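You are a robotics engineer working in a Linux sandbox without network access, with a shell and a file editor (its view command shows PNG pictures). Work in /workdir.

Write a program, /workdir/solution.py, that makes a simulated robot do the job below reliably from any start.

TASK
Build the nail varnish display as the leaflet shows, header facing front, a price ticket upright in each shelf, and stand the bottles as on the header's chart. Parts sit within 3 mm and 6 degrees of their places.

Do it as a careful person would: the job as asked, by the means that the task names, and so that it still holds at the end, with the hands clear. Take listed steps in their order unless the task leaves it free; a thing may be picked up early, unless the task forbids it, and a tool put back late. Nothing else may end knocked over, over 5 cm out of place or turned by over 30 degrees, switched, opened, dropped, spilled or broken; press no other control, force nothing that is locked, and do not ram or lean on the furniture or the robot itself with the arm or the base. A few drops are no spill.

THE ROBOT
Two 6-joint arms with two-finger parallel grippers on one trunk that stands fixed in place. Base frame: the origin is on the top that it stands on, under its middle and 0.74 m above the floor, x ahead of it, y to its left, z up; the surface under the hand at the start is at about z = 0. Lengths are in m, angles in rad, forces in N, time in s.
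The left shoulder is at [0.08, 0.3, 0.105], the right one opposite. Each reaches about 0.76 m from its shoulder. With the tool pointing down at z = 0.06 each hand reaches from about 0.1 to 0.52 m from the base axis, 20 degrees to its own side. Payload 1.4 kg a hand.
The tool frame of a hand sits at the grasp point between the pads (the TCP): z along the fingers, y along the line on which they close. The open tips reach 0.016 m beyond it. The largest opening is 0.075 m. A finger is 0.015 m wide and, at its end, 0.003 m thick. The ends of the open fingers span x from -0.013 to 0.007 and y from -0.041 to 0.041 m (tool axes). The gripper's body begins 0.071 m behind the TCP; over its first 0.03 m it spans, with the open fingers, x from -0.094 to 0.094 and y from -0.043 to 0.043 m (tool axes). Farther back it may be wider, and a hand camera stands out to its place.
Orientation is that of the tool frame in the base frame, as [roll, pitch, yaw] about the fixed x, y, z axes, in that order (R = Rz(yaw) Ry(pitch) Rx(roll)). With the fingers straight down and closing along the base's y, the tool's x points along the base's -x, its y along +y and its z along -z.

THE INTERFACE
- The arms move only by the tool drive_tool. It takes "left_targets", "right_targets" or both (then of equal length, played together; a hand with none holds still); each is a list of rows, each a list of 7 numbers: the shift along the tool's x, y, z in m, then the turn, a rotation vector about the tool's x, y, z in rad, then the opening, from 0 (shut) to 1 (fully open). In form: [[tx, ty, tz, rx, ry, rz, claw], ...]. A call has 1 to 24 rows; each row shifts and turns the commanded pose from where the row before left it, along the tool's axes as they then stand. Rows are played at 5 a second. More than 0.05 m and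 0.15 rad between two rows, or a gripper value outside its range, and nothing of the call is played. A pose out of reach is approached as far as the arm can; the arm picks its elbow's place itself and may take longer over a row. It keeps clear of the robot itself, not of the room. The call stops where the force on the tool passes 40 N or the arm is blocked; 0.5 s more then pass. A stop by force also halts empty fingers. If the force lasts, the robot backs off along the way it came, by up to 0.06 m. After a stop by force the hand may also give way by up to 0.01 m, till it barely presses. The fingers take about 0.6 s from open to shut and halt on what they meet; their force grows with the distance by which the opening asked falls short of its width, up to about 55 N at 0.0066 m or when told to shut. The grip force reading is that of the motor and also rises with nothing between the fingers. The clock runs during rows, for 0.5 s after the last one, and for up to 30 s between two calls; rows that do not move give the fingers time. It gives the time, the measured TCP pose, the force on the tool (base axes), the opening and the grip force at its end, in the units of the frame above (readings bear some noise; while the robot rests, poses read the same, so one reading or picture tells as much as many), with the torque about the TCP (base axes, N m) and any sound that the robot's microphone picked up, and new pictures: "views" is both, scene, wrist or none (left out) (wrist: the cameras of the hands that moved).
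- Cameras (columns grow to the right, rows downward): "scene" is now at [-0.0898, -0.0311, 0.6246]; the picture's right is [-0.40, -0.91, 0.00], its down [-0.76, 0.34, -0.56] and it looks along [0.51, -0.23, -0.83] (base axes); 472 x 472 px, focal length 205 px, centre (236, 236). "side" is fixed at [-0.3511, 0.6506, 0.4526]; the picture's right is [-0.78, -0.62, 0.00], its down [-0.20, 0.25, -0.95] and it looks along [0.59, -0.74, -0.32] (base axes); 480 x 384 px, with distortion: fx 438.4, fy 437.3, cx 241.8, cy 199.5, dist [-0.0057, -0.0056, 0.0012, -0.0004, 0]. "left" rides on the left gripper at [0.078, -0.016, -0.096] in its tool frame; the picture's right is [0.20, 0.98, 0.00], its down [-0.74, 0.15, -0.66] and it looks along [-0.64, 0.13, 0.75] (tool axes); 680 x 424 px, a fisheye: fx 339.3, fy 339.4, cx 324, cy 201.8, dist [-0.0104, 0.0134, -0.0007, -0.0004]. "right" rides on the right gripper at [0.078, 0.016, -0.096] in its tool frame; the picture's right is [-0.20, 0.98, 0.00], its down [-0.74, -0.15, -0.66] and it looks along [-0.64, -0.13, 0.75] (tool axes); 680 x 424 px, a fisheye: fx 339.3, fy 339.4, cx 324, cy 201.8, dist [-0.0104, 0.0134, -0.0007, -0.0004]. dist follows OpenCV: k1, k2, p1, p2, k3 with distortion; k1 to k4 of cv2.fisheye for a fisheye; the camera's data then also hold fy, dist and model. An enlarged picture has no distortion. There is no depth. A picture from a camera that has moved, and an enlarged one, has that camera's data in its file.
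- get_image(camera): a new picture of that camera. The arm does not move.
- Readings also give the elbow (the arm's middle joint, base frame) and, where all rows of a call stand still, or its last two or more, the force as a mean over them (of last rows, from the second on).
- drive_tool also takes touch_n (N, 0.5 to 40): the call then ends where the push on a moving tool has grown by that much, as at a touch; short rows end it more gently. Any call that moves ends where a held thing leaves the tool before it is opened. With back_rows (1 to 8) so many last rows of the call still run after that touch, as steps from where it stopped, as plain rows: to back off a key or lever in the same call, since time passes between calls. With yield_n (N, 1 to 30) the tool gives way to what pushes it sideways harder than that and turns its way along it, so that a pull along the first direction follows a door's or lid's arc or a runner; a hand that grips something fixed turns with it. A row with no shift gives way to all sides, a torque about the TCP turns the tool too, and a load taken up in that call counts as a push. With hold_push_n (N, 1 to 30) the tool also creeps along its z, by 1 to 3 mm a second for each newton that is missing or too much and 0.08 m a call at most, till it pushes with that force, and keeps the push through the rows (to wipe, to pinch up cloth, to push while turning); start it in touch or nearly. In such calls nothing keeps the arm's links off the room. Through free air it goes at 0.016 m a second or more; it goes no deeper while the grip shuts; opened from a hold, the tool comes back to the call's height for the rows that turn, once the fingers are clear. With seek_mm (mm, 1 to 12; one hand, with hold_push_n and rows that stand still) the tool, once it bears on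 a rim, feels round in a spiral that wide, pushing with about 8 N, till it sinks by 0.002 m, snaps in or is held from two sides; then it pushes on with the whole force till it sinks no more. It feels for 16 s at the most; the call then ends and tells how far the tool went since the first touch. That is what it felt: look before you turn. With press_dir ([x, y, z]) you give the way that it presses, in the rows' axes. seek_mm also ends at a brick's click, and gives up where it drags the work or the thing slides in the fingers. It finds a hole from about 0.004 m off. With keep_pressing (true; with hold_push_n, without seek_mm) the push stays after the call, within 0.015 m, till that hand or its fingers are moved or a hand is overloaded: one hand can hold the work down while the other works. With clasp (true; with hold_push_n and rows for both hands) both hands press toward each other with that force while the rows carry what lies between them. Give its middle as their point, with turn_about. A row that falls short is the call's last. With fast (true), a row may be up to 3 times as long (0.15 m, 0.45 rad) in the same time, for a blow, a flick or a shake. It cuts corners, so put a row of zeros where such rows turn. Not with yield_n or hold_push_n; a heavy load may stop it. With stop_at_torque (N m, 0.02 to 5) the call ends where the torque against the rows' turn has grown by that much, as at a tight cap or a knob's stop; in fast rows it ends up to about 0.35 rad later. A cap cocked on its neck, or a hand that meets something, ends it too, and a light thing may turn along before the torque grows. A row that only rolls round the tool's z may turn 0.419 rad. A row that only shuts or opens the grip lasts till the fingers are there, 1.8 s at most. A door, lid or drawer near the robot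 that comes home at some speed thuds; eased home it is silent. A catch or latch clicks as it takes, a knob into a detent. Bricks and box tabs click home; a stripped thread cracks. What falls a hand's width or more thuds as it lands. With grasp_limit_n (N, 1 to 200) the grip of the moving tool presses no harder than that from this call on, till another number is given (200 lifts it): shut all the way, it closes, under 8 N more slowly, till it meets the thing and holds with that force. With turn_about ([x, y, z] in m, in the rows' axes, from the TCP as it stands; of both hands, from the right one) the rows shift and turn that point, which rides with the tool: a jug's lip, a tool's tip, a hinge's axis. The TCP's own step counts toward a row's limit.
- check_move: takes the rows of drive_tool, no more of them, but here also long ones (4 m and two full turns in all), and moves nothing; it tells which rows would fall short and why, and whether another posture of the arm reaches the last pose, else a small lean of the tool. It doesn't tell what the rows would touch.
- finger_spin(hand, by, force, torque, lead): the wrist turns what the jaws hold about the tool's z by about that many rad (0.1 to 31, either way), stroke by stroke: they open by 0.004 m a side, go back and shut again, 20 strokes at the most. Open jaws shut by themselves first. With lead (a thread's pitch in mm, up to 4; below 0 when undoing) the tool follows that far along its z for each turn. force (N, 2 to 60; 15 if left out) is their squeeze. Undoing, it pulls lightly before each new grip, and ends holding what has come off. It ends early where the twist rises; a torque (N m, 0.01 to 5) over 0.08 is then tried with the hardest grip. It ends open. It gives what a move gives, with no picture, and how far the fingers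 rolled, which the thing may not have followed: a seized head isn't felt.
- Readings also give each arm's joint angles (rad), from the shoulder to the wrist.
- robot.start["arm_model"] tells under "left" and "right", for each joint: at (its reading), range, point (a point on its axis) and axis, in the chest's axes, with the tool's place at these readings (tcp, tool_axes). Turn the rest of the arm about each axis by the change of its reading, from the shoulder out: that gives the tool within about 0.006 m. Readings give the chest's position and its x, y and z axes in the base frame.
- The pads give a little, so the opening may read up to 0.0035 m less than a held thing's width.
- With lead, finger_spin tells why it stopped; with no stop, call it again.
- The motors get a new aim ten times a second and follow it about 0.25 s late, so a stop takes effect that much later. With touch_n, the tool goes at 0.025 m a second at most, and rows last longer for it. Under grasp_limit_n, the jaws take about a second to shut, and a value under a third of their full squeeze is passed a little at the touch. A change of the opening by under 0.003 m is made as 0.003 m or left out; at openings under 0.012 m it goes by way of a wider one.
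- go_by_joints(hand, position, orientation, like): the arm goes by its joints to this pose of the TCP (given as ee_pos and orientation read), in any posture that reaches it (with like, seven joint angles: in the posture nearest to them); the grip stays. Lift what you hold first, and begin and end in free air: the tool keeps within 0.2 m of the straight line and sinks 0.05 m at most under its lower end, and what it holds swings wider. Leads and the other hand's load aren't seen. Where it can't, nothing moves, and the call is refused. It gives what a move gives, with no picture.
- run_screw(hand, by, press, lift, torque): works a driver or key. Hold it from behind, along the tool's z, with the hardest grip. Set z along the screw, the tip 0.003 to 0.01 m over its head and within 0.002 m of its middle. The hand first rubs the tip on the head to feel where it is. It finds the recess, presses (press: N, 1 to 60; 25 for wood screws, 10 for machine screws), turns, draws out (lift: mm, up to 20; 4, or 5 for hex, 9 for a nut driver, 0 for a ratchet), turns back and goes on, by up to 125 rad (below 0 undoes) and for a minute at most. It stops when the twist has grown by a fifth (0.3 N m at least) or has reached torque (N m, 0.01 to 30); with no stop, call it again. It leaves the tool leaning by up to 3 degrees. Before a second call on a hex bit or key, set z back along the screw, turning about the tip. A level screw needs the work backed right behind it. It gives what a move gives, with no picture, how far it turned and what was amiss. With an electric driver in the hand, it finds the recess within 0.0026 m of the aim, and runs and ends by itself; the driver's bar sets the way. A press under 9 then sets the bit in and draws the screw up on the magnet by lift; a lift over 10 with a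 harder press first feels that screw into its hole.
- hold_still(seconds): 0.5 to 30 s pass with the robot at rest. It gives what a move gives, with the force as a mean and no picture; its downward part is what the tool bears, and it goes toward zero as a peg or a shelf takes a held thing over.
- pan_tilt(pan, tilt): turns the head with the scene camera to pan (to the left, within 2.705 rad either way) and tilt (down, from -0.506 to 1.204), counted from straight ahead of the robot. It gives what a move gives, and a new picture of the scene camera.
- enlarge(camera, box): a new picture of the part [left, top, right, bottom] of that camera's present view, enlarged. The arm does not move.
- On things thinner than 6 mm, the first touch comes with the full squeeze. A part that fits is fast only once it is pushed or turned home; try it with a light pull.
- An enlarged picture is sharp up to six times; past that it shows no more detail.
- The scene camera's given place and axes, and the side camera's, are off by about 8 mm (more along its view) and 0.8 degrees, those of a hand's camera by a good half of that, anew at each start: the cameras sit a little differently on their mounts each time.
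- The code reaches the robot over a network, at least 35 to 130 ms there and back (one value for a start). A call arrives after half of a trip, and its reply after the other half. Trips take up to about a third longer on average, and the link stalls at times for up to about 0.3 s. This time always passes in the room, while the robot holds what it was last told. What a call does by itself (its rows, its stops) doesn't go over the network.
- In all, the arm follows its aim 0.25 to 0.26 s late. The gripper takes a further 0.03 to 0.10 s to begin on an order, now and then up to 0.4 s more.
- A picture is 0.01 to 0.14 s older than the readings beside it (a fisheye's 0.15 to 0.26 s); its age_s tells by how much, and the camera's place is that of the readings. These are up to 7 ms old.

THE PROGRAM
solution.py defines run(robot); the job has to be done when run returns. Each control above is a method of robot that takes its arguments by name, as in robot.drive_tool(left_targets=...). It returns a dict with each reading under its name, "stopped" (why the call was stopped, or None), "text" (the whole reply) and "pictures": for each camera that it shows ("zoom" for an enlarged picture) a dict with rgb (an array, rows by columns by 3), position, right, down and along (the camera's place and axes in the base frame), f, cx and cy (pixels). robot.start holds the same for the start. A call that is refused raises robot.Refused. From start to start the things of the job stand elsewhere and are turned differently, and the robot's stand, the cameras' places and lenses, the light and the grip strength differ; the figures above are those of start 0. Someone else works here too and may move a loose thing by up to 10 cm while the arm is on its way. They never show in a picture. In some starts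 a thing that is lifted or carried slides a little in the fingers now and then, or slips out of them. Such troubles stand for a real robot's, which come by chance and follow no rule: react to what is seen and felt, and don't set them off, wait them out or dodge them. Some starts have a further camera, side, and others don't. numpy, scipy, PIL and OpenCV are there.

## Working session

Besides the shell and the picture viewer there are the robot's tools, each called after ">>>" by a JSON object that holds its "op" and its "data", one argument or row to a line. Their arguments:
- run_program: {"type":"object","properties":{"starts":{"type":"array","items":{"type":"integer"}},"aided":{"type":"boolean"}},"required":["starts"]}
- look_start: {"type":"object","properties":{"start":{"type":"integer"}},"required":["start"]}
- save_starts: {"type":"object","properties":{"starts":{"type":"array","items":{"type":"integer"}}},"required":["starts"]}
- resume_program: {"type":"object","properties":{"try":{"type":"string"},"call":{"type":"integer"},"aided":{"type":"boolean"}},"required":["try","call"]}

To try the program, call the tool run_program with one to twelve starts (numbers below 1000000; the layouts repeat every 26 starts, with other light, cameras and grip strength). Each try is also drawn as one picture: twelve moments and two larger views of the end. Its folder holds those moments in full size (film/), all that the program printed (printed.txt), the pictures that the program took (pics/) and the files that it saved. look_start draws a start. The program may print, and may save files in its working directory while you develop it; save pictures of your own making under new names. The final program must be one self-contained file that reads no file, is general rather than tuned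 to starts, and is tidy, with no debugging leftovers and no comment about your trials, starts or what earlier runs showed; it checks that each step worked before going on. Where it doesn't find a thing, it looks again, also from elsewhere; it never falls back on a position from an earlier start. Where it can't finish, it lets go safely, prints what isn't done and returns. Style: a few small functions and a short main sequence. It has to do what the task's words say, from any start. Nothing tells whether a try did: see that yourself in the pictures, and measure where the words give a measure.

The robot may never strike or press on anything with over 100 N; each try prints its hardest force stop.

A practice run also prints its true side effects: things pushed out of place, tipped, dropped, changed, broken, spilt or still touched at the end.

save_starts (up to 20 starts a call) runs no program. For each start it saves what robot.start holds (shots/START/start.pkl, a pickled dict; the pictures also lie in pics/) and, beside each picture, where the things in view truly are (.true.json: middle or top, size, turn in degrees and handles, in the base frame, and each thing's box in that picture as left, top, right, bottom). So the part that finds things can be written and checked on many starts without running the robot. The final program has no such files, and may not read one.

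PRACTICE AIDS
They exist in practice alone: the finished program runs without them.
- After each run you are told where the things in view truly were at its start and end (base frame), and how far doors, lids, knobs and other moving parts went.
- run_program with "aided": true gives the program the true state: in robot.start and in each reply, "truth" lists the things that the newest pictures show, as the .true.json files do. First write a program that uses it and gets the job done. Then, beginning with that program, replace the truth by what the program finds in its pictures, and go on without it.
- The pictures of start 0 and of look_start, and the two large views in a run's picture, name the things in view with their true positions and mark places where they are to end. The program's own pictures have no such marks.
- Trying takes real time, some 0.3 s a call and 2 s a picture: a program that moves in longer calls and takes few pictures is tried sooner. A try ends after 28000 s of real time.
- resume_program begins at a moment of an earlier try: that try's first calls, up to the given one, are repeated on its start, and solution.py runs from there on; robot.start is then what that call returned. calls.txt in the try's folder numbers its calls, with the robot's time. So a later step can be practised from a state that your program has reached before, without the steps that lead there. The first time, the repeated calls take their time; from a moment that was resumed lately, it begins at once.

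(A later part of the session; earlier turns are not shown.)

>>> {"op": "run_program", "data": {
  "starts": [19],
  "aided": true
}}

```text
start 19: the program crashed; ended at 75 s after 32 calls; force stops 0; side effects: none; picture: runs/015_start19/film.png
truly, at the start (base frame, m): black display base middle [0.298, 0.041, 0.013], turned -89.0 degrees; purple stepped side middle [0.415, -0.108, 0.062], turned -97.0 degrees; purple stepped side middle [0.408, -0.164, 0.062], turned -97.0 degrees; white shelf bar middle [0.241, 0.273, 0.008], turned -78.0 degrees; white shelf bar middle [0.353, 0.37, 0.008], turned 113.0 degrees; white shelf bar middle [0.565, 0.067, 0.008], turned -175.0 degrees; pink header card middle [0.536, 0.228, 0.074], turned -67.0 degrees; yellow price ticket middle [0.375, -0.302, 0.023], turned -81.0 degrees; yellow price ticket middle [0.425, -0.294, 0.023], turned -81.0 degrees; yellow price ticket middle [0.474, -0.287, 0.023], turned -81.0 degrees; red nail varnish middle [0.173, -0.178, 0.033], turned -64.0 degrees; pink nail varnish middle [0.292, -0.228, 0.033], turned -80.0 degrees; orange nail varnish middle [0.164, -0.251, 0.033], turned -85.0 degrees; yellow nail varnish middle [0.285, -0.102, 0.033], turned -81.0 degrees; green nail varnish middle [0.168, -0.06, 0.033], turned -128.0 degrees; teal nail varnish middle [0.292, -0.283, 0.033], turned 45.0 degrees
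truly, at the end (base frame, m): black display base middle [0.298, 0.041, 0.013], turned -89.0 degrees; purple stepped side middle [0.415, -0.108, 0.062], turned -97.0 degrees; purple stepped side middle [0.408, -0.164, 0.062], turned -97.0 degrees; white shelf bar middle [0.241, 0.273, 0.008], turned -78.0 degrees; white shelf bar middle [0.353, 0.37, 0.008], turned 113.0 degrees; white shelf bar middle [0.565, 0.067, 0.008], turned -175.0 degrees; pink header card middle [0.536, 0.228, 0.074], turned -67.0 degrees; yellow price ticket middle [0.375, -0.302, 0.023], turned -81.0 degrees; yellow price ticket middle [0.425, -0.294, 0.023], turned -81.0 degrees; red nail varnish middle [0.173, -0.178, 0.033], turned -64.0 degrees; pink nail varnish middle [0.292, -0.228, 0.033], turned -80.0 degrees; orange nail varnish middle [0.164, -0.251, 0.033], turned -85.0 degrees; yellow nail varnish middle [0.285, -0.102, 0.033], turned -81.0 degrees; green nail varnish middle [0.168, -0.06, 0.033], turned -128.0 degrees; teal nail varnish middle [0.292, -0.283, 0.033], turned 45.0 degrees; blue nail varnish middle [0.231, -0.245, 0.033], turned -107.0 degrees
Traceback (most recent call last):
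  File "solution.py", line 11, in run
    take_stock(w);compare(w,tr)
    ~~~~~~~~~~^^^
  File "/workdir/core.py", line 1204, in take_stock
    inspect(world, apply(doubtful[0].pose, SHAPES[doubtful[0].kind].balls[:, :3]), doubtful[0])
    ~~~~~~~^^^^^^^^^^^^^^^^^^^^^^^^^^^^^^^^^^^^^^^^^^^^^^^^^^^^^^^^^^^^^^^^^^^^^^^^^^^^^^^^^^^^
  File "/workdir/core.py", line 1194, in inspect
    travel(world, arm, joints)
    ~~~~~~^^^^^^^^^^^^^^^^^^^^
  File "/workdir/core.py", line 982, in travel
    corners = route(world, arm, goal)
  File "/workdir/dev.py", line 50, in g
    t=time.time();r=f(*a,**k)
                    ~^^^^^^^^
  File "/workdir/core.py", line 974, in route
    raise Trouble(f'no free way for the {arm.name} arm')
core.Trouble: no free way for the right arm
```

```bash
cd /workdir; cut -c1-200 runs/015_*/log.txt | tail -n +18
```

```text
(no output)
```

```bash
cd /workdir; ls; wc -l src/*; cat runs/015_start19/log.txt
```

```text
__pycache__
ana1.py
ana2.py
ana3.py
ana4.py
build.py
core.py
dbg.py
dev.py
feas.py
feas2.py
fit1.py
fit2.py
fit3.py
lay.py
lib.py
mont.py
mos.py
pics
plot.py
rect.py
runs
shots
solution.py
src
start0
sweepres.pkl
t1.py
t2.py
t3.py
t4.py
t5.py
t6.py
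t7.py
trk.py
  141 src/1_geometry.py
  143 src/2_parts.py
  217 src/3_vision.py
  165 src/4_arm.py
  253 src/5_world.py
  168 src/6_planner.py
   75 src/7_skills.py
   54 src/8_job.py
 1216 total
  24   13 c13 survey missing ['side']
  24   13 c13 err ba(-5,2) si(-4,1) si(3,57) sh(-5,2) sh(-6,1) sh(-5,2) he(-7,1) ti(-3,2) ti(-3,1) ti(-4,2) bo(-4,2) bo(-3,2) bo(-4,1) bo(-4,2) bo(-4,3) bo(-3,1)
  24   13 c13 CHECKPOINT
  35   36 c16 look 002 right ba:0.81/1.00 
  40   44 c19 look 003 right ba:0.77/0.91 
  43   48 c21 look 004 right ba:0.74/1.00 
  46   51 c23 look 005 right ba:0.74/0.90 
  51   55 c25 look 006 right ba:0.76/0.85 he:0.81/0.51 si:0.60/0.09 ti:0.68/0.54 bo:0.66/0.88 bo:0.80/0.28 sh:0.77/1.00 sh:0.76/0.29 sh:0.74/0.94 
  56   60 c27 look 007 right ba:0.74/0.97 he:0.66/0.27 si:0.55/0.65 ti:0.35/0.49 ti:0.79/0.39 ti:0.43/0.66 bo:0.84/0.97 bo:0.69/1.00 bo:0.61/1.00 bo:0.66/1.00 bo:0.59/0.88 bo:0.62/1.00 sh:0.62/1.00 sh:0.83/1.00 sh:0.75/1.00 
  62   66 c29 look 008 right ba:0.78/0.86 he:0.59/0.19 si:0.53/0.23 bo:0.77/0.57 sh:0.84/0.97 sh:0.74/0.76 sh:0.75/0.66 
  68   75 c32 look 009 right ba:0.76/0.71 sh:0.82/0.76 sh:0.71/1.00 
  69   75 c32 right -8.6 -0.8 -0.5 -0.7 -0.9 -0.3 | -1.3 -0.5 1.5 -0.1 0.1 0.2 | [-0.382  0.444  0.274 -0.96   1.911  0.833] [-0.126  0.089 -0.01  -0.076  0.003  0.102]
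  92   75 c32 left -3.6 -0.3 -2.9 -0.6 -0.8 -0.3 | 0.0 0.0 0.0 0.0 0.0 0.0 | [0. 0. 0. 0. 0. 0.] [0. 0. 0. 0. 0. 0.]
```

```bash
cd /workdir; cat src/1_geometry.py src/2_parts.py
```

```text
"""Builds the nail varnish display: sides, shelves, header, tickets, then the bottles.

Parts are found by fitting their known outlines to enlarged pictures. The display's base
also serves as the target on which arms and cameras are calibrated. Poses are 4x4 matrices
in the robot's base frame; the parts' drawings are in mm.
"""
import itertools

import cv2
import numpy as np
from scipy import ndimage
from scipy.linalg import block_diag
from scipy.optimize import linear_sum_assignment
from scipy.sparse.csgraph import dijkstra
from scipy.spatial.transform import Rotation

MM, DEG = 1e-3, np.pi / 180
X, Y, Z = np.eye(3)
NO_BOXES = np.zeros((0, 15))
RANDOM = np.random.default_rng(0)


class Trouble(Exception):
    """A step did not work out; it may be tried again."""


# ---------------------------------------------------------------- geometry

def unit(v):
    return v / (np.linalg.norm(v, axis=-1, keepdims=True) + 1e-12)


def frame(place=(0, 0, 0), turn=(0, 0, 0)):
    """The pose, or poses, at a place with a rotation vector."""
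    place, turn = np.broadcast_arrays(np.asarray(place, float), np.asarray(turn, float))
    pose = np.zeros(place.shape[:-1] + (4, 4))
    pose[..., :3, :3] = Rotation.from_rotvec(turn.reshape(-1, 3).copy()).as_matrix().reshape(place.shape + (3,))
    pose[..., :3, 3], pose[..., 3, 3] = place, 1
    return pose


def twist(x):
    return frame(x[..., :3], x[..., 3:])


def inv(pose):
    return np.linalg.inv(pose)


def offset(a, b):
    """Shift and turn from pose a to pose b, in a's axes."""
    step = inv(a) @ b
    return np.r_[step[:3, 3], Rotation.from_matrix(step[:3, :3]).as_rotvec()]


def apply(pose, points):
    return np.asarray(points) @ np.swapaxes(pose[..., :3, :3], -1, -2) + (pose[..., None, :3, 3] if pose.ndim > 2 else pose[:3, 3])


def restated(covariance, pose):
    """A covariance of small shifts and turns, carried from a pose's own axes to those that the pose is given in."""
    axes = pose[:3, :3]
    carry = np.block([[axes, np.cross(pose[:3, 3], axes.T).T], [0 * axes, axes]])
    return carry @ covariance @ carry.T


def yaw_of(pose):
    return np.arctan2(pose[1, 0], pose[0, 0])


def distance(a, b):
    return np.linalg.norm(a[..., :3, 3] - b[..., :3, 3], axis=-1)


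def raised(pose, height):
    return frame(Z * height) @ pose


def backed(tool, way):
    return tool @ frame(-Z * way)


def grid(*axes):
    """All combinations of the given values, one to a row."""
    return np.stack(np.meshgrid(*axes, indexing='ij'), -1).reshape(-1, len(axes)).astype(float)


def span(reach, step):
    return np.arange(-int(reach / step), int(reach / step) + 1) * step


def pointing(places, heading, tilt, lean=0):
    """Tool poses: fingers down, tipped by tilt toward the heading and by lean sideways."""
    heading, tilt, lean = (np.asarray(a, float)[..., None] for a in (heading, tilt, lean))
    return frame(places, Z * heading) @ frame(turn=X * lean) @ frame(turn=Y * (np.pi - tilt))


def boxes_of(spans):
    """Boxes (rows of centre, half size and axes) from x0, x1, y0, y1, z0, z1 in mm."""
    spans = np.reshape(spans, (-1, 3, 2)) * MM
    return np.c_[spans.mean(2), abs(spans[..., 1] - spans[..., 0]) / 2, np.tile(np.eye(3).ravel(), (len(spans), 1))]


def placed(boxes, pose):
    return np.c_[apply(pose, boxes[:, :3]), boxes[:, 3:6], (pose[:3, :3] @ boxes[:, 6:].reshape(-1, 3, 3)).reshape(-1, 9)]


def in_box_axes(points, boxes):
    """Points (..., 3) as seen from each box: (..., boxes, 3)."""
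    axes = boxes[:, 6:].reshape(-1, 3, 3)
    local = points @ np.hstack(axes) - np.einsum('ki,kij->kj', boxes[:, :3], axes).ravel()
    return local.reshape(points.shape[:-1] + (len(boxes), 3))


def box_distance(points, boxes):
    """Distance from each point to the nearest box."""
    if not len(boxes):
        return np.ones(points.shape[:-1])
    outside = np.maximum(abs(in_box_axes(points, boxes)) - boxes[:, 3:6], 0)
    return np.sqrt(np.einsum('...i,...i', outside, outside).min(-1))


def behind_boxes(eye, points, boxes, grow):
    if not len(boxes) or not len(points):
        return np.zeros(len(points), bool)
    start, half = in_box_axes(eye, boxes), boxes[:, 3:6] + grow
    ray = in_box_axes(points, boxes) - start + 1e-12
    a, b = (-half - start) / ray, (half - start) / ray
    enter, leave = np.minimum(a, b).max(-1), np.maximum(a, b).min(-1)
    return ((enter < leave) & (enter < 1) & (leave > 0)).any(1)


def behind_balls(eye, points, balls, grow):
    """Balls are rows of centre and radius; those round the eye itself hide nothing."""
    balls = balls[np.linalg.norm(balls[:, :3] - eye, axis=1) > balls[:, 3] + 10 * MM]
    ray, centre = points - eye, balls[:, :3] - eye
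    along, length = ray @ centre.T, (ray ** 2).sum(1)[:, None]
    share = np.clip(along / length, 0, 1)
    return ((centre ** 2).sum(1) - 2 * share * along + share ** 2 * length < (balls[:, 3] + grow) ** 2).any(1)


# ---------------------------------------------------------------- the parts

class Shape:
    """A part's drawing: edges to look for, boxes that it fills, points that show its colour."""

    def __init__(self, tint=None, tinted=(), holder=()):
        self.tint, self.tinted, self.holder = tint, np.array(tinted) * MM, boxes_of(holder)
        self.edges, self.boxes, self.balls = np.zeros((0, 13)), NO_BOXES, np.zeros((0, 4))

    def edge(self, a, b, face, other_face, rounding=0):
        a, b = np.array(a, float), np.array(b, float)
        count = max(1, int(np.linalg.norm(b - a) / 2))
        rest = np.r_[unit(b - a), face, other_face, rounding * MM]
        self.edges = np.vstack([self.edges] + [np.r_[(a + (b - a) * (k + .5) / count) * MM, rest] for k in range(count)])

    def mark(self, points, face):
            self.edge(a, b, face, face)

    def prism(self, outline, axis, low, high, rounding=0):
        """An anticlockwise outline drawn out along an axis; a third number thins that corner."""
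        def corner(point, level):
            return np.insert(np.array(point[:2], float), axis, np.sign(level) * point[2] / 2 if point[2:] else level)

        def outward(a, b):
            return unit(np.insert([b[1] - a[1], a[0] - b[0]], axis, 0.))

        for before, a, b in zip(outline[-1:] + outline, outline, outline[1:] + outline[:1]):
            for level, face in ((high, np.eye(3)[axis]), (low, -np.eye(3)[axis])):
                self.edge(corner(a, level), corner(b, level), face, outward(a, b), rounding)
            if (a[0] - before[0]) * (b[1] - a[1]) > (a[1] - before[1]) * (b[0] - a[0]):
                self.edge(corner(a, low), corner(a, high), outward(before, a), outward(a, b), rounding)

    def fill(self, *spans):
        box = boxes_of(spans)[0]
        radius = box[3:6].min()
        counts = np.ceil(2 * (box[3:6] - radius) / max(radius, 14 * MM)).astype(int) + 1
        centres = box[:3] + grid(*(np.linspace(-h, h, n) for h, n in zip(box[3:6] - radius, counts)))
        self.boxes = np.vstack([self.boxes, box])
        self.balls = np.vstack([self.balls, np.c_[centres, np.full(len(centres), radius)]])

    def block(self, x0, x1, y0, y1, z0, z1, rounding=0):
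        self.fill(x0, x1, y0, y1, z0, z1)
        self.prism([(x0, y0), (x1, y0), (x1, y1), (x0, y1)], 2, z0, z1, rounding)


def rectangle(x, y, half_x, half_y, z):
    return [(x + i * half_x, y + j * half_y, z) for i, j in ((-1, -1), (1, -1), (1, 1), (-1, 1), (-1, -1))]


def arc(x, y, z, radius, start=0, end=360, pieces=24):
    return [(x + radius * np.cos(a), y + radius * np.sin(a), z) for a in np.linspace(start, end, pieces + 1) * DEG]


def base_shape():
    shape = Shape('pink', grid((-40, -20, 0, 20, 40), (-77,), (6,)))
    shape.block(-94.9, 94.9, -86.9, 86.9, 0, 6, 1.3)
    for x in (-70, 70):
        for wall, cap in ((-7.2, -83.7), (3, 79.7)):
            shape.block(x + wall, x + wall + 4.2, -79.7, 79.7, 6, 24.1, 1.3)
            shape.block(x - 7.2, x + 7.2, cap, cap + 4, 6, 24.8, 1.3)
    shape.mark(rectangle(0, -77.05, 50, 9.05, 6.45), Z)
    return shape


def side_shape():
    shape = Shape('purple', [(0, y, z) for y, top in ((-74, 22), (-50, 31), (-28, 48), (-4, 59), (18, 76), (42, 87), (75, 108))
                             for z in np.linspace(21, top, top // 25 + 1)], (-28, 28, -64, 64, -6, 18))
    outline = [(-79, 2.5), (-76.5, 0), (76.5, 0), (79, 2.5), (79, 112), (73.1, 112), (71.5, 110.4), (71.5, 92),
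               (67.5, 92), (67.5, 110.4), (65.9, 112), (60, 112)]
    for back, front, tab, z in ((60, 13, 42, 80), (13, -33, -4, 52), (-33, -79, -50, 24)):
        outline += [(back, z), (tab + 7, z), (tab + 7, z + 6.2), (tab + 4.5, z + 11.2, 2), (tab - 4.5, z + 11.2, 2),
                    (tab - 7, z + 6.2), (tab - 7, z), (front, z)]
        shape.fill(-2.5, 2.5, front, back, 0, z)
        shape.fill(-2, 2, tab - 6, tab + 6, z, z + 11)
    shape.fill(-2.5, 2.5, 60, 79, 0, 92)
    for y in (60, 71.5):
        shape.fill(-2.5, 2.5, y, y + 7.5, 92, 112)
    shape.prism(outline, 0, -2.5, 2.5)
    return shape


def shelf_shape():
    shape = Shape('white', grid((-80, -58, -20, 20, 58, 80), (-8, 16), (16,)))
    shape.block(-86, 86, -21.5, 21.5, 0, 16)
    shape.mark(rectangle(0, -15.5, 25.9, 1.7, 16), Z)
    for x in (-70, 70):
        shape.mark(rectangle(x, 6, 3.2, 7.7, 16), Z)
    for x in (-39.6, 0, 39.6):
        shape.mark(arc(x, 5.7, 16, 12.65, pieces=36), Z)
    return shape


def header_shape():
    shape = Shape('pink', [(x, 0, z) for x in (-75, -35, 5, 40, 75) for z in (40, 65)] + [(-75, 0, 125), (5, 0, 128)],
                  (-53, 53, -18, 18, -6, 20))
    outline = [(-86, 0)]
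    for x in (-70, 70):
        outline += [(x - 5.8, 0), (x - 3.3, 2.5), (x - 3.3, 8), (x + 3.3, 8), (x + 3.3, 2.5), (x + 5.8, 0)]
    shape.prism(outline + [(86, 0), (86, 129.6), (80.6, 135), (-80.6, 135), (-86, 129.6)], 1, -1.5, 1.5)
    shape.fill(-86, 86, -1.5, 1.5, 0, 135)
    for outline in [rectangle(48, 102.15, 30, 26.15, 0)] + [arc(x, z, 0, 7.2, pieces=16) for x, _, z in CHART / MM]:
        shape.mark([(x, -1.6, z) for x, z, _ in outline], -Y)
    return shape


def ticket_shape():
    shape = Shape('yellow', grid((-20, 0, 20), (0,), (17, 30)), (-17, 17, -25, 25, -6, 12))
    shape.prism([(-25, 2.4), (-22.6, 0), (22.6, 0), (25, 2.4), (25, 33.5), (-25, 33.5)], 1, -1, 1)
    shape.fill(-25, 25, -1, 1, 0, 33.5)
    return shape


def bottle_shape():
    """Drawn as it looks from its -y side; it is turned to face each camera."""
    shape = Shape('any', [(0, 0, 50)])
    lines = [arc(0, 0, 65.5, 7.14, 0, 180, 12), arc(0, 0, 66, 5.87), arc(0, 0, 37.6, 7.27, 195, 345, 10),
             arc(0, 0, 2.2, 11.8, 180, 360, 14), arc(0, 0, 30.9, 12, 0, 40, 4), arc(0, 0, 30.9, 12, 140, 180, 4)]
    for way in (-1, 1):
        lines += [[(way * 7.27, 0, 39), (way * 7.14, 0, 65)], [(way * 12, 0, 3), (way * 12, 0, 30)]]
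    for line in lines:
        shape.mark(line, (0, -.6, .8))
    shape.fill(-11, 11, -11, 11, 0, 37)
    shape.fill(-7, 7, -7, 7, 37, 66)
    return shape


# The chart's dots on the header, and the seats on the base in the leaflet's order: bottles from the back row on.
CHART = np.array([(x, -1.6, z) for z in (118.2, 102, 85.8) for x in (30, 48, 66)]) * MM
SHELVES = [(0, -56, 30), (0, -10, 58), (0, 36, 86)]
SEATS = {'side': [(-70, 0, 6), (70, 0, 6)], 'shelf': SHELVES, 'header': [(0, 69.5, 90)],
         'ticket': [(0, y - 15.5, z + 6) for _, y, z in SHELVES[::-1]],
         'bottle': [(x, y + 5.7, z + 6) for _, y, z in SHELVES[::-1] for x in (-39.6, 0, 39.6)]}
SEATS = {kind: frame(np.array(places) * MM) for kind, places in SEATS.items()}
SHAPES = {'base': base_shape(), 'side': side_shape(), 'shelf': shelf_shape(), 'header': header_shape(),
          'ticket': ticket_shape(), 'bottle': bottle_shape()}
COUNTS = {'base': 1, **{kind: len(seats) for kind, seats in SEATS.items()}}


def rest_height(kind):
    return 6 * MM if len(SHAPES[kind].holder) else 0
```

```bash
cd /workdir; cat src/3_vision.py
```

```text
# ---------------------------------------------------------------- vision

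TINTS = {'pink': (305, 358, .15, .75), 'purple': (250, 305, .2, 1), 'yellow': (44, 70, .5, 1), 'white': (0, 360, 0, .3),
         'any': (0, 360, 0, 1)}


class View:
    """A pinhole picture with its camera's pose, and the balls of the robot that may hide things in it."""

    def __init__(self, image, pose, lens, balls):
        self.image = cv2.GaussianBlur(image.astype(np.float32), (0, 0), .7)
        self.pose, self.focal, self.centre, self.balls = pose, lens[0, 0], lens[:2, 2], balls
        self.size, self.maps = np.array(image.shape[1::-1]), {}

    @property
    def eye(self):
        return self.pose[:3, 3]

    def pixels(self, points):
        local = (points - self.eye) @ self.pose[:3, :3]
        return self.focal * local[..., :2] / np.maximum(local[..., 2:], 1e-4) + self.centre

    def shows(self, points):
        pixels = self.pixels(points)
        return ((pixels > 3) & (pixels < self.size - 4)).all(-1)

    def sees(self, points, boxes):
        seen = self.shows(points)
        seen[seen] = ~behind_boxes(self.eye, points[seen], boxes, .7 * MM) & ~behind_balls(self.eye, points[seen], self.balls, 1.5 * MM)
        return seen

    def colours(self, pixels):
        spots = pixels.reshape(len(pixels), -1, 2).astype(np.float32)
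        found = cv2.remap(self.image, spots, None, cv2.INTER_LINEAR, borderMode=cv2.BORDER_REPLICATE)
        return found.reshape(pixels.shape[:-1] + (3,))

    def look_up(self, table, pixels, shrink=1, layer=0):
        x, y = (np.clip((pixels[..., k] + .5) / shrink, 0, table.shape[2 - k] - 1).astype(int) for k in (0, 1))
        return table[layer, y, x]

    def tinted(self, tint, points):
        """Whether the picture has this tint at, or right beside, the points."""
        if tint not in self.maps:
            hue, saturation, value = cv2.split(cv2.cvtColor(self.image, cv2.COLOR_RGB2HSV))
            low, high, pale, deep = TINTS[tint]
            mask = (hue >= low) & (hue <= high) & (saturation >= pale) & (saturation <= deep) & (value > 25)
            self.maps[tint] = np.pad(ndimage.maximum_filter(mask, 5)[1:-1, 1:-1], 1)[None]
        return self.look_up(self.maps[tint], self.pixels(points))

    def edginess(self, shrink):
        """For eight directions, how strong an edge runs that way at each pixel of the shrunken picture."""
        if shrink not in self.maps:
            small = cv2.resize(self.image, None, fx=1 / shrink, fy=1 / shrink, interpolation=cv2.INTER_AREA)
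            dx, dy = cv2.Sobel(small, -1, 1, 0) / 8, cv2.Sobel(small, -1, 0, 1) / 8
            xx, xy, yy = (dx * dx).sum(-1), (dx * dy).sum(-1), (dy * dy).sum(-1)
            strength, layers = np.sqrt(xx + yy), []
            for sin, cos in ((np.sin(a), np.cos(a)) for a in np.arange(8) * np.pi / 8):
                share = (xx * sin ** 2 - 2 * xy * sin * cos + yy * cos ** 2) / (xx + yy + 1e-6)
                layers.append(np.pad(cv2.GaussianBlur(share ** 3 * strength / (strength + 8), (0, 0), 1)[1:-1, 1:-1], 1))
            self.maps[shrink] = np.array(layers, np.float32)
        return self.maps[shrink]


def facing(view, kind, poses):
    """Bottles are turned about their axis to face the camera; other parts stay as they are."""
    if kind != 'bottle':
        return poses
    eye = inv(poses) @ np.r_[view.eye, 1]
    return poses @ frame(turn=Z * np.arctan2(eye[..., :1], -eye[..., 1:2]))


def seen_edges(view, shape, pose, boxes):
    """Points and directions, in the part's axes, of the edges in view, and their share of those that face the camera."""
    points, along, face, other_face, rounding = np.split(shape.edges, [3, 6, 9, 12], 1)
    eye = apply(inv(pose), view.eye)
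    sight = unit(eye - points)
    a, b = (face * sight).sum(1), (other_face * sight).sum(1)
    outward = unit(np.cross(along, sight))
    outward *= np.sign((outward * (face + other_face)).sum(1))[:, None]
    points = points + rounding * (np.where((a * b < 0)[:, None], outward, unit(face + other_face)) - face - other_face)
    turned_to = np.maximum(a, b) > .05
    if shape is not SHAPES['bottle']:
        turned_to &= ~behind_boxes(eye, points, shape.boxes, -.4 * MM)
    seen = np.flatnonzero(turned_to)[view.sees(apply(pose, points[turned_to]), boxes)]
    return points[seen], along[seen], len(seen) / max(1, turned_to.sum())


def edge_scores(view, points, along, poses, step, faces=None):
    """How well edges lie on the picture's edges at each pose, with a tolerance of about half a step."""
    depth = max((poses[:, :3, 3].mean(0) - view.eye) @ view.pose[:3, 2], distance(poses, view.pose).mean() / 2)
    shrink = int(np.clip(round(.6 * step * view.focal / depth), 1, 8))
    scores = []
    for some in np.array_split(poses, len(poses) // 2000 + 1):
        pixels = view.pixels(apply(some, points))
        run = view.pixels(apply(some, points + along * MM)) - pixels
        layer = np.round(np.arctan2(run[..., 1], run[..., 0]) * 8 / np.pi).astype(int) % 8
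        found = view.look_up(view.edginess(shrink), pixels, shrink, layer)
        if faces is not None:
            sight = (inv(some) @ np.r_[view.eye, 1])[:, None, :3] - points
            found = found * (np.maximum((sight * faces[:, :3]).sum(-1), (sight * faces[:, 3:]).sum(-1)) > 0)
        scores.append(found.mean(1))
    return np.concatenate(scores)


def edge_offsets(view, pixels, normals, reach):
    """Places and weights of the picture's edges along each normal."""
    steps = np.arange(-reach - 2, reach + 3)
    sideways = np.array([-1.5, 0, 1.5])[:, None] * (normals[:, ::-1] * [-1, 1])[:, None, None]
    patch = view.colours(pixels[:, None, None] + steps[:, None, None] * normals[:, None, None] + sideways)
    slope = np.linalg.norm((patch[:, 2:] - patch[:, :-2]).mean(2), axis=-1) / 2
    askew = np.linalg.norm(patch[:, 2:-2, 2] - patch[:, 2:-2, 0], axis=-1) / 3
    a, b, c = slope[:, :-2], slope[:, 1:-1], slope[:, 2:]
    peak = (b > a) & (b >= c) & (b > 1)
    weights = peak * b / (b + 2.5) * b ** 2 / (b ** 2 + 6 * askew ** 2 + 1e-6)
    return steps[2:-2] + peak * .5 * (a - c) / np.minimum(a - 2 * b + c, -1e-6), weights


class Fit:
    """A part's pose pulled from a start onto the picture's edges, and toward a guess that has the given covariance."""

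    def __init__(self, view, kind, start, guess, covariance, boxes):
        self.pose, self.quality, self.seen, shape = start, 0, 0, SHAPES[kind]
        points, along, share = seen_edges(view, shape, start, boxes)
        if len(points) < 12:
            return
        prior, rows = 4 * np.linalg.inv(covariance), np.arange(len(points))
        for width in (3, 2, 1.5, 1, 1):
            world = apply(self.pose, points)
            pixels = view.pixels(world)
            normals = unit(view.pixels(apply(self.pose, points + along * 1e-4)) - pixels)[:, ::-1] * [1, -1]
            places, weights = edge_offsets(view, pixels, normals, int(2.5 * width) + 2)
            local = (world - view.eye) @ view.pose[:3, :3]
            pull = view.focal / local[:, 2:] * np.c_[normals, -(normals * local[:, :2]).sum(1) / local[:, 2]]
            pull = pull @ view.pose[:3, :3].T @ self.pose[:3, :3]
            jacobian, drift, step = np.c_[pull, np.cross(points, pull)], offset(guess, self.pose), np.zeros(6)
            for _ in range(4):
                match = weights * np.exp(-.5 * ((places - (jacobian @ step)[:, None]) / width) ** 2)
                best = match.argmax(1)
                weighted = jacobian.T * match[rows, best] / width ** 2
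                step = np.linalg.solve(weighted @ jacobian + prior, weighted @ places[rows, best] - prior @ drift)
            self.pose = self.pose @ twist(step)
        spots = apply(self.pose, shape.tinted)
        tinted = view.tinted(shape.tint, spots[view.sees(spots, boxes)])
        self.quality = match[rows, best].mean() * min(1, (tinted.sum() + 2) / (.85 * len(tinted) + 2))
        self.seen = share
        self.covariance = 4 * np.linalg.inv(weighted @ jacobian + prior)


def best_apart(poses, scores, count, apart):
    """The best poses, none of which lies like a better one."""
    marks = np.c_[poses[:, :3, 3], poses[:, :3, 0] * 40 * MM]
    scores, chosen = scores.copy(), []
    while len(chosen) < count and scores.max() > 0:
        chosen.append(scores.argmax())
        scores[np.linalg.norm(marks - marks[chosen[-1]], axis=1) < apart] = 0
    return poses[chosen]


def track(view, kind, guess, covariance, boxes):
    """The best fit among poses that are drawn ever more closely round the guess."""
    turned_back = inv(facing(view, kind, guess)) @ guess
    guess, covariance = guess @ inv(turned_back), restated(covariance, turned_back)
    points, along, _ = seen_edges(view, SHAPES[kind], guess, boxes)
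    starts = [guess]
    if len(points) >= 12:
        thin, root = len(points) // 120 + 1, np.linalg.cholesky(covariance)
        step = np.sqrt(np.trace(covariance[:3, :3]) + np.trace(covariance[3:, 3:]) * (points ** 2).sum(1).mean()) / 4
        draws = np.zeros((30, 6))
        for scale in .4 ** np.arange(1 + max(0, np.log(step / MM) / np.log(2.5))):
            draws = np.repeat(draws, int(30 + 120 * scale * min(1, step / (8 * MM))), 0)
            draws += scale * RANDOM.normal(size=draws.shape) @ root.T
            scores = edge_scores(view, points[::thin], along[::thin], guess @ twist(draws), step * scale)
            draws = draws[np.argsort(-scores)[:30]]
        starts += list(best_apart(guess @ twist(draws), np.arange(30., 0, -1), 4, MM))
    fits = [Fit(view, kind, start, guess, covariance, boxes) for start in starts]
    drifts = [offset(guess, fit.pose) for fit in fits]
    best = fits[np.argmax([fit.quality - .004 * drift @ np.linalg.solve(covariance, drift) for fit, drift in zip(fits, drifts)])]
    best.pose = best.pose @ turned_back
    return best


def spread(shifts, turns):
    """A covariance from deviations in mm and degrees."""
    return np.diag(np.r_[np.multiply(shifts, MM), np.multiply(turns, DEG)] ** 2)


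def resting_spread(kind):
    leans = {'side': (1, 2), 'header': (2, 1), 'ticket': (4, 1)}.get(kind, (.7, .7))
    return spread((4, 4, 2), (*leans, .01 if kind == 'bottle' else 2))


def detect(view, kind, boxes, places):
    """Fits, best first, of parts of one kind that rest at any of the places, turned any way."""
    shape, poses = SHAPES[kind], []
    places = places + Z * rest_height(kind)
    places = places[box_distance(places, boxes) > 8 * MM]
    for yaw in [0] if kind == 'bottle' else np.arange(0, 360, 4) * DEG:
        turned = apply(frame(turn=Z * yaw), shape.tinted)
        left = places[view.tinted(shape.tint, places + turned[0])]
        left = left[view.tinted(shape.tint, left[:, None] + turned).mean(1) > .8]
        poses.append(frame(left, Z * yaw))
    poses = np.concatenate(poses)
    for count, keep in ((25, 3000), (200, 1000)):
        if not len(poses):
            return []
        poses = facing(view, kind, poses)
        edges = shape.edges[::len(shape.edges) // count + 1]
        scores = edge_scores(view, edges[:, :3], edges[:, 3:6], poses, 3 * MM * (2 if count < 50 else 1), edges[:, 6:12])
        best = np.argsort(-scores)[:keep]
        poses, scores = poses[best], scores[best]
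    fits = []
    for pose in best_apart(poses, scores, 6 + 3 * COUNTS[kind], 9 * MM):
        hidden_by = np.vstack([boxes, placed(shape.holder, pose)])
        fits.append(track(view, kind, pose, resting_spread(kind) / 4, hidden_by))
    return sorted(fits, key=lambda fit: -fit.quality)
```

```bash
cd /workdir; cat src/4_arm.py
```

```text
# ---------------------------------------------------------------- the arms

UPPER_ARM, FOREARM, WRIST, ELBOW_KINK = .264, .2522, .074, .2403
WRIST_TO_TCP = np.array([.044, 0, .1663])
JOINT_RANGE = np.array([(-2.5, 2.5), (-1.536, 2.059), (ELBOW_KINK, 3.054), (-1.536, 1.536), (-1.536, 1.536), (-2.059, 2.059)])
PARKED = np.array([0, -27, 70, 15, 0, 0]) * DEG
FRICTION = np.array([.25, -.7, .9, -.65, .7, .55]) * DEG  # dead band of each joint, signed to shake against each other
WIDEST, LENS = 75 * MM, np.array([.078, 0, -.096])


def link_poses(joints):
    """Upper arm, forearm, wrist and tool, from a point on the turning axis at shoulder height."""
    q = np.moveaxis(np.asarray(joints), -1, 0)[..., None]
    upper = frame(turn=Z * q[0]) @ frame(X * .02, Y * q[1])
    fore = upper @ frame(Z * UPPER_ARM, Y * (q[2] - ELBOW_KINK))
    wrist = fore @ frame(Z * FOREARM, Y * (q[3] + ELBOW_KINK))
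    return upper, fore, wrist, wrist @ frame(Z * WRIST, -X * q[4]) @ frame(turn=Z * q[5]) @ frame(WRIST_TO_TCP)


def joints_for(tool):
    """The inverse of link_poses; a pose out of reach gives a straight elbow."""
    axes = tool[..., :3, :3]
    x, y, z = np.moveaxis(tool[..., :3, 3] - axes @ WRIST_TO_TCP, -1, 0)
    swing = np.arctan2(y, x)
    cos, sin = np.cos(swing)[..., None], np.sin(swing)[..., None]
    out, side, up = cos * axes[..., 0, :] + sin * axes[..., 1, :], cos * axes[..., 1, :] - sin * axes[..., 0, :], axes[..., 2, :]
    pitch = np.arctan2(out[..., 2], up[..., 2]) % (2 * np.pi)
    across = np.cos(pitch)[..., None] * out - np.sin(pitch)[..., None] * up
    r, h = np.hypot(x, y) - .02 - WRIST * np.sin(pitch), z - WRIST * np.cos(pitch)
    bend = np.arccos(np.clip((r * r + h * h - UPPER_ARM ** 2 - FOREARM ** 2) / (2 * UPPER_ARM * FOREARM), -1, 1))
    shoulder = np.arctan2(r, h) - np.arctan2(FOREARM * np.sin(bend), UPPER_ARM + FOREARM * np.cos(bend))
    return np.stack([swing, shoulder, bend + ELBOW_KINK, pitch - shoulder - bend - ELBOW_KINK,
                     np.arcsin(np.clip(side[..., 2], -1, 1)), np.arctan2(-across[..., 1], across[..., 0])], -1)


def row_of_balls(a, b, radius):
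    count = int(np.linalg.norm(np.subtract(b, a)) / max(1.4 * radius, 4)) + 2
    return np.c_[np.linspace(a, b, count), np.full(count, radius)] * MM


def hand_balls(side):
    """The gripper's body, its motor and the camera on its stalk."""
    body = [row_of_balls((x, -29, -76), (x, 29, -76), 15) for x in (-82, -60, -44, -26, -7)]
    return np.vstack(body + [row_of_balls((-44, 0, -110), (-44, 0, -175), 31), row_of_balls((-85, -8, -102), (-85, 8, -102), 16),
                             row_of_balls((-15, 0, -125), (70, side * 15, -114), 8), np.array([89, side * 18, -110, 19]) * MM])


FINGER_ROWS = ((14.5, -4, 1.5), (9, -9, 2), (2, -16, 2.5), (-6, -23, 3.2), (-15, -31, 4.8), (-26, -40, 7), (-38, -52, 10), (-52, -75, 13))
FINGER_BALLS = np.vstack([row_of_balls((7 - r, way * r, z), (back, way * r, z), r) for z, back, r in FINGER_ROWS for way in (-1, 1)])
ARM_BALLS = (row_of_balls((0, 0, -60), (0, 0, 0), 50), row_of_balls((0, 0, 50), (0, 0, 264), 40),
             row_of_balls((-45, 0, 30), (0, 0, 252), 42), row_of_balls((-55, 0, 74), (55, 0, 74), 33))
STAND_BALLS, INNER_BALLS = len(ARM_BALLS[0]) + 1, sum(map(len, ARM_BALLS))


class Arm:
    """One arm. Its joints and tool pose are the true ones, as far as the calibration knows them.

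    The errors are six numbers each for its stand, its camera's mount, its joints, and the joints' passing play.
    """

    def __init__(self, robot, name, errors):
        self.robot, self.name, self.errors, self.hand = robot, name, errors, hand_balls(1 if name == 'right' else -1)
        points = np.array(robot.start['arm_model'][name]['point'])
        self.shoulder = frame(np.r_[points[0, :2], points[1, 2]] + robot.start['chest position'])
        self.opening, self.load, self.hold, self.bias, self.calibrated = WIDEST, None, None, np.zeros(6), False
        self.read(robot.start)
        self.aim = self.reading

    def read(self, reply):
        self.reading = frame(reply[self.name + '_ee_pos'], Rotation.from_euler('xyz', reply[self.name + '_orientation']).as_rotvec())
        self.gap, self.force = reply[self.name + '_finger_gap'], np.array(reply[self.name + '_force'])
        if self.load:
            self.load.pose = self.tool @ self.hold

    @property
    def stand(self):
        return self.shoulder @ twist(self.errors[:6])

    @property
    def misreading(self):
        return self.errors[12:18] + self.errors[18:]

    @property
    def joints(self):
        return joints_for(inv(self.shoulder) @ self.reading) + self.misreading

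    @property
    def aimed(self):
        return joints_for(inv(self.shoulder) @ self.aim) + self.misreading - self.bias

    @property
    def tool(self):
        return self.tool_at(self.joints)

    def tool_at(self, joints):
        return self.stand @ link_poses(joints)[3]

    def solve(self, tools):
        return joints_for(inv(self.stand) @ tools)

    def leeway(self, joints):
        """How far, in rad, the joints are from their stops, from a straight elbow and from a wrist over the shoulder."""
        read = joints - self.misreading
        slopes = np.sin(np.cumsum(read[..., 1:4], -1) - [0, ELBOW_KINK, 0])
        straight = (np.minimum(joints, read)[..., 2] - ELBOW_KINK - .15) / 2
        room = np.minimum(read - JOINT_RANGE[:, 0], JOINT_RANGE[:, 1] - read).min(-1)
        return np.minimum(np.minimum(room, straight), 4 * slopes @ [UPPER_ARM, FOREARM, WRIST])

    def balls(self, joints, gap, laden=False):
        """Centres and radii of balls that cover the stand, the arm, the hand, the load if asked, and the fingers."""
        links = [self.stand @ pose for pose in link_poses(joints)]
        tool = links[-1]
        parts = [*zip([np.broadcast_to(self.stand, tool.shape)] + links, ARM_BALLS + (self.hand,)), (tool, FINGER_BALLS)]
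        if laden and self.load:
            parts.insert(-1, (tool @ self.hold, SHAPES[self.load.kind].balls))
        centres = [apply(pose, balls[:, :3]) for pose, balls in parts]
        centres[-1] += np.sign(FINGER_BALLS[:, 1:2]) * (np.asarray(gap)[..., None] / 2 * tool[..., :3, 1])[..., None, :]
        return np.concatenate(centres, -2), np.concatenate([balls[:, 3] for _, balls in parts])

    def true_camera(self, given):
        """The true pose of a hand camera's picture, from the pose that came with it."""
        lens = frame(apply(inv(self.reading), given[:3, 3]))
        return self.tool @ lens @ twist(self.errors[6:12]) @ inv(lens) @ inv(self.reading) @ given

    def play(self, path, **options):
        """Sends one row for each set of joints."""
        aims = self.shoulder @ link_poses(np.array(path) + self.bias - self.misreading)[3]
        for first in range(0, len(aims), 24):
            rows = []
            for aim in aims[first:first + 24]:
                rows.append([*map(float, offset(self.aim, aim)), float(np.clip(self.opening / WIDEST, 0, 1))])
                self.aim = aim
            reply = self.robot.drive_tool(**{self.name + '_targets': rows}, **options)
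            self.read(reply)
            if reply['stopped']:
                self.aim = self.reading
                raise Trouble(f'{self.name} arm: {reply["stopped"]}')

    def glide(self, path, shake=1.):
        """Follows a path. A shake on every joint takes the friction out of them; it fades at the end."""
        sizes = np.broadcast_to(shake, len(path))
        sizes = np.r_[sizes[0] / 2, sizes[1:], sizes[-1] * np.array([.85, .7, .55, .4] if sizes[-1] else []), 0, 0]
        path = np.array([*path] + [path[-1]] * (len(sizes) - len(path)))
        self.play(path + (2.7 * sizes * (-1) ** np.arange(len(path)))[:, None] * FRICTION)

    def line(self, start, end, step):
        """Joints along the straight way between two tool poses."""
        move = offset(start, end)
        count = int(np.hypot(np.linalg.norm(move[:3]), .2 * np.linalg.norm(move[3:])) / step) + 1
        return self.solve(start @ twist(np.linspace(0, 1, count + 1)[1:, None] * move))

    def settle(self, goal, tolerance=MM, tries=3):
        """Glides to a tool pose nearby and learns the bias that brings the joints exactly there."""
        for _ in range(tries):
            self.glide([*self.line(self.tool, goal, 5 * MM), *[self.solve(goal)] * 3])
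            miss = offset(self.tool, goal)
            if np.linalg.norm(miss[:3]) + .05 * np.linalg.norm(miss[3:]) < tolerance:
                break
            self.bias = np.clip(self.bias + .8 * (self.solve(goal) - self.joints), -6 * DEG, 6 * DEG)

    def grip(self, opening, **options):
        self.opening = opening
        self.play([self.aimed] * 3, **options)
```

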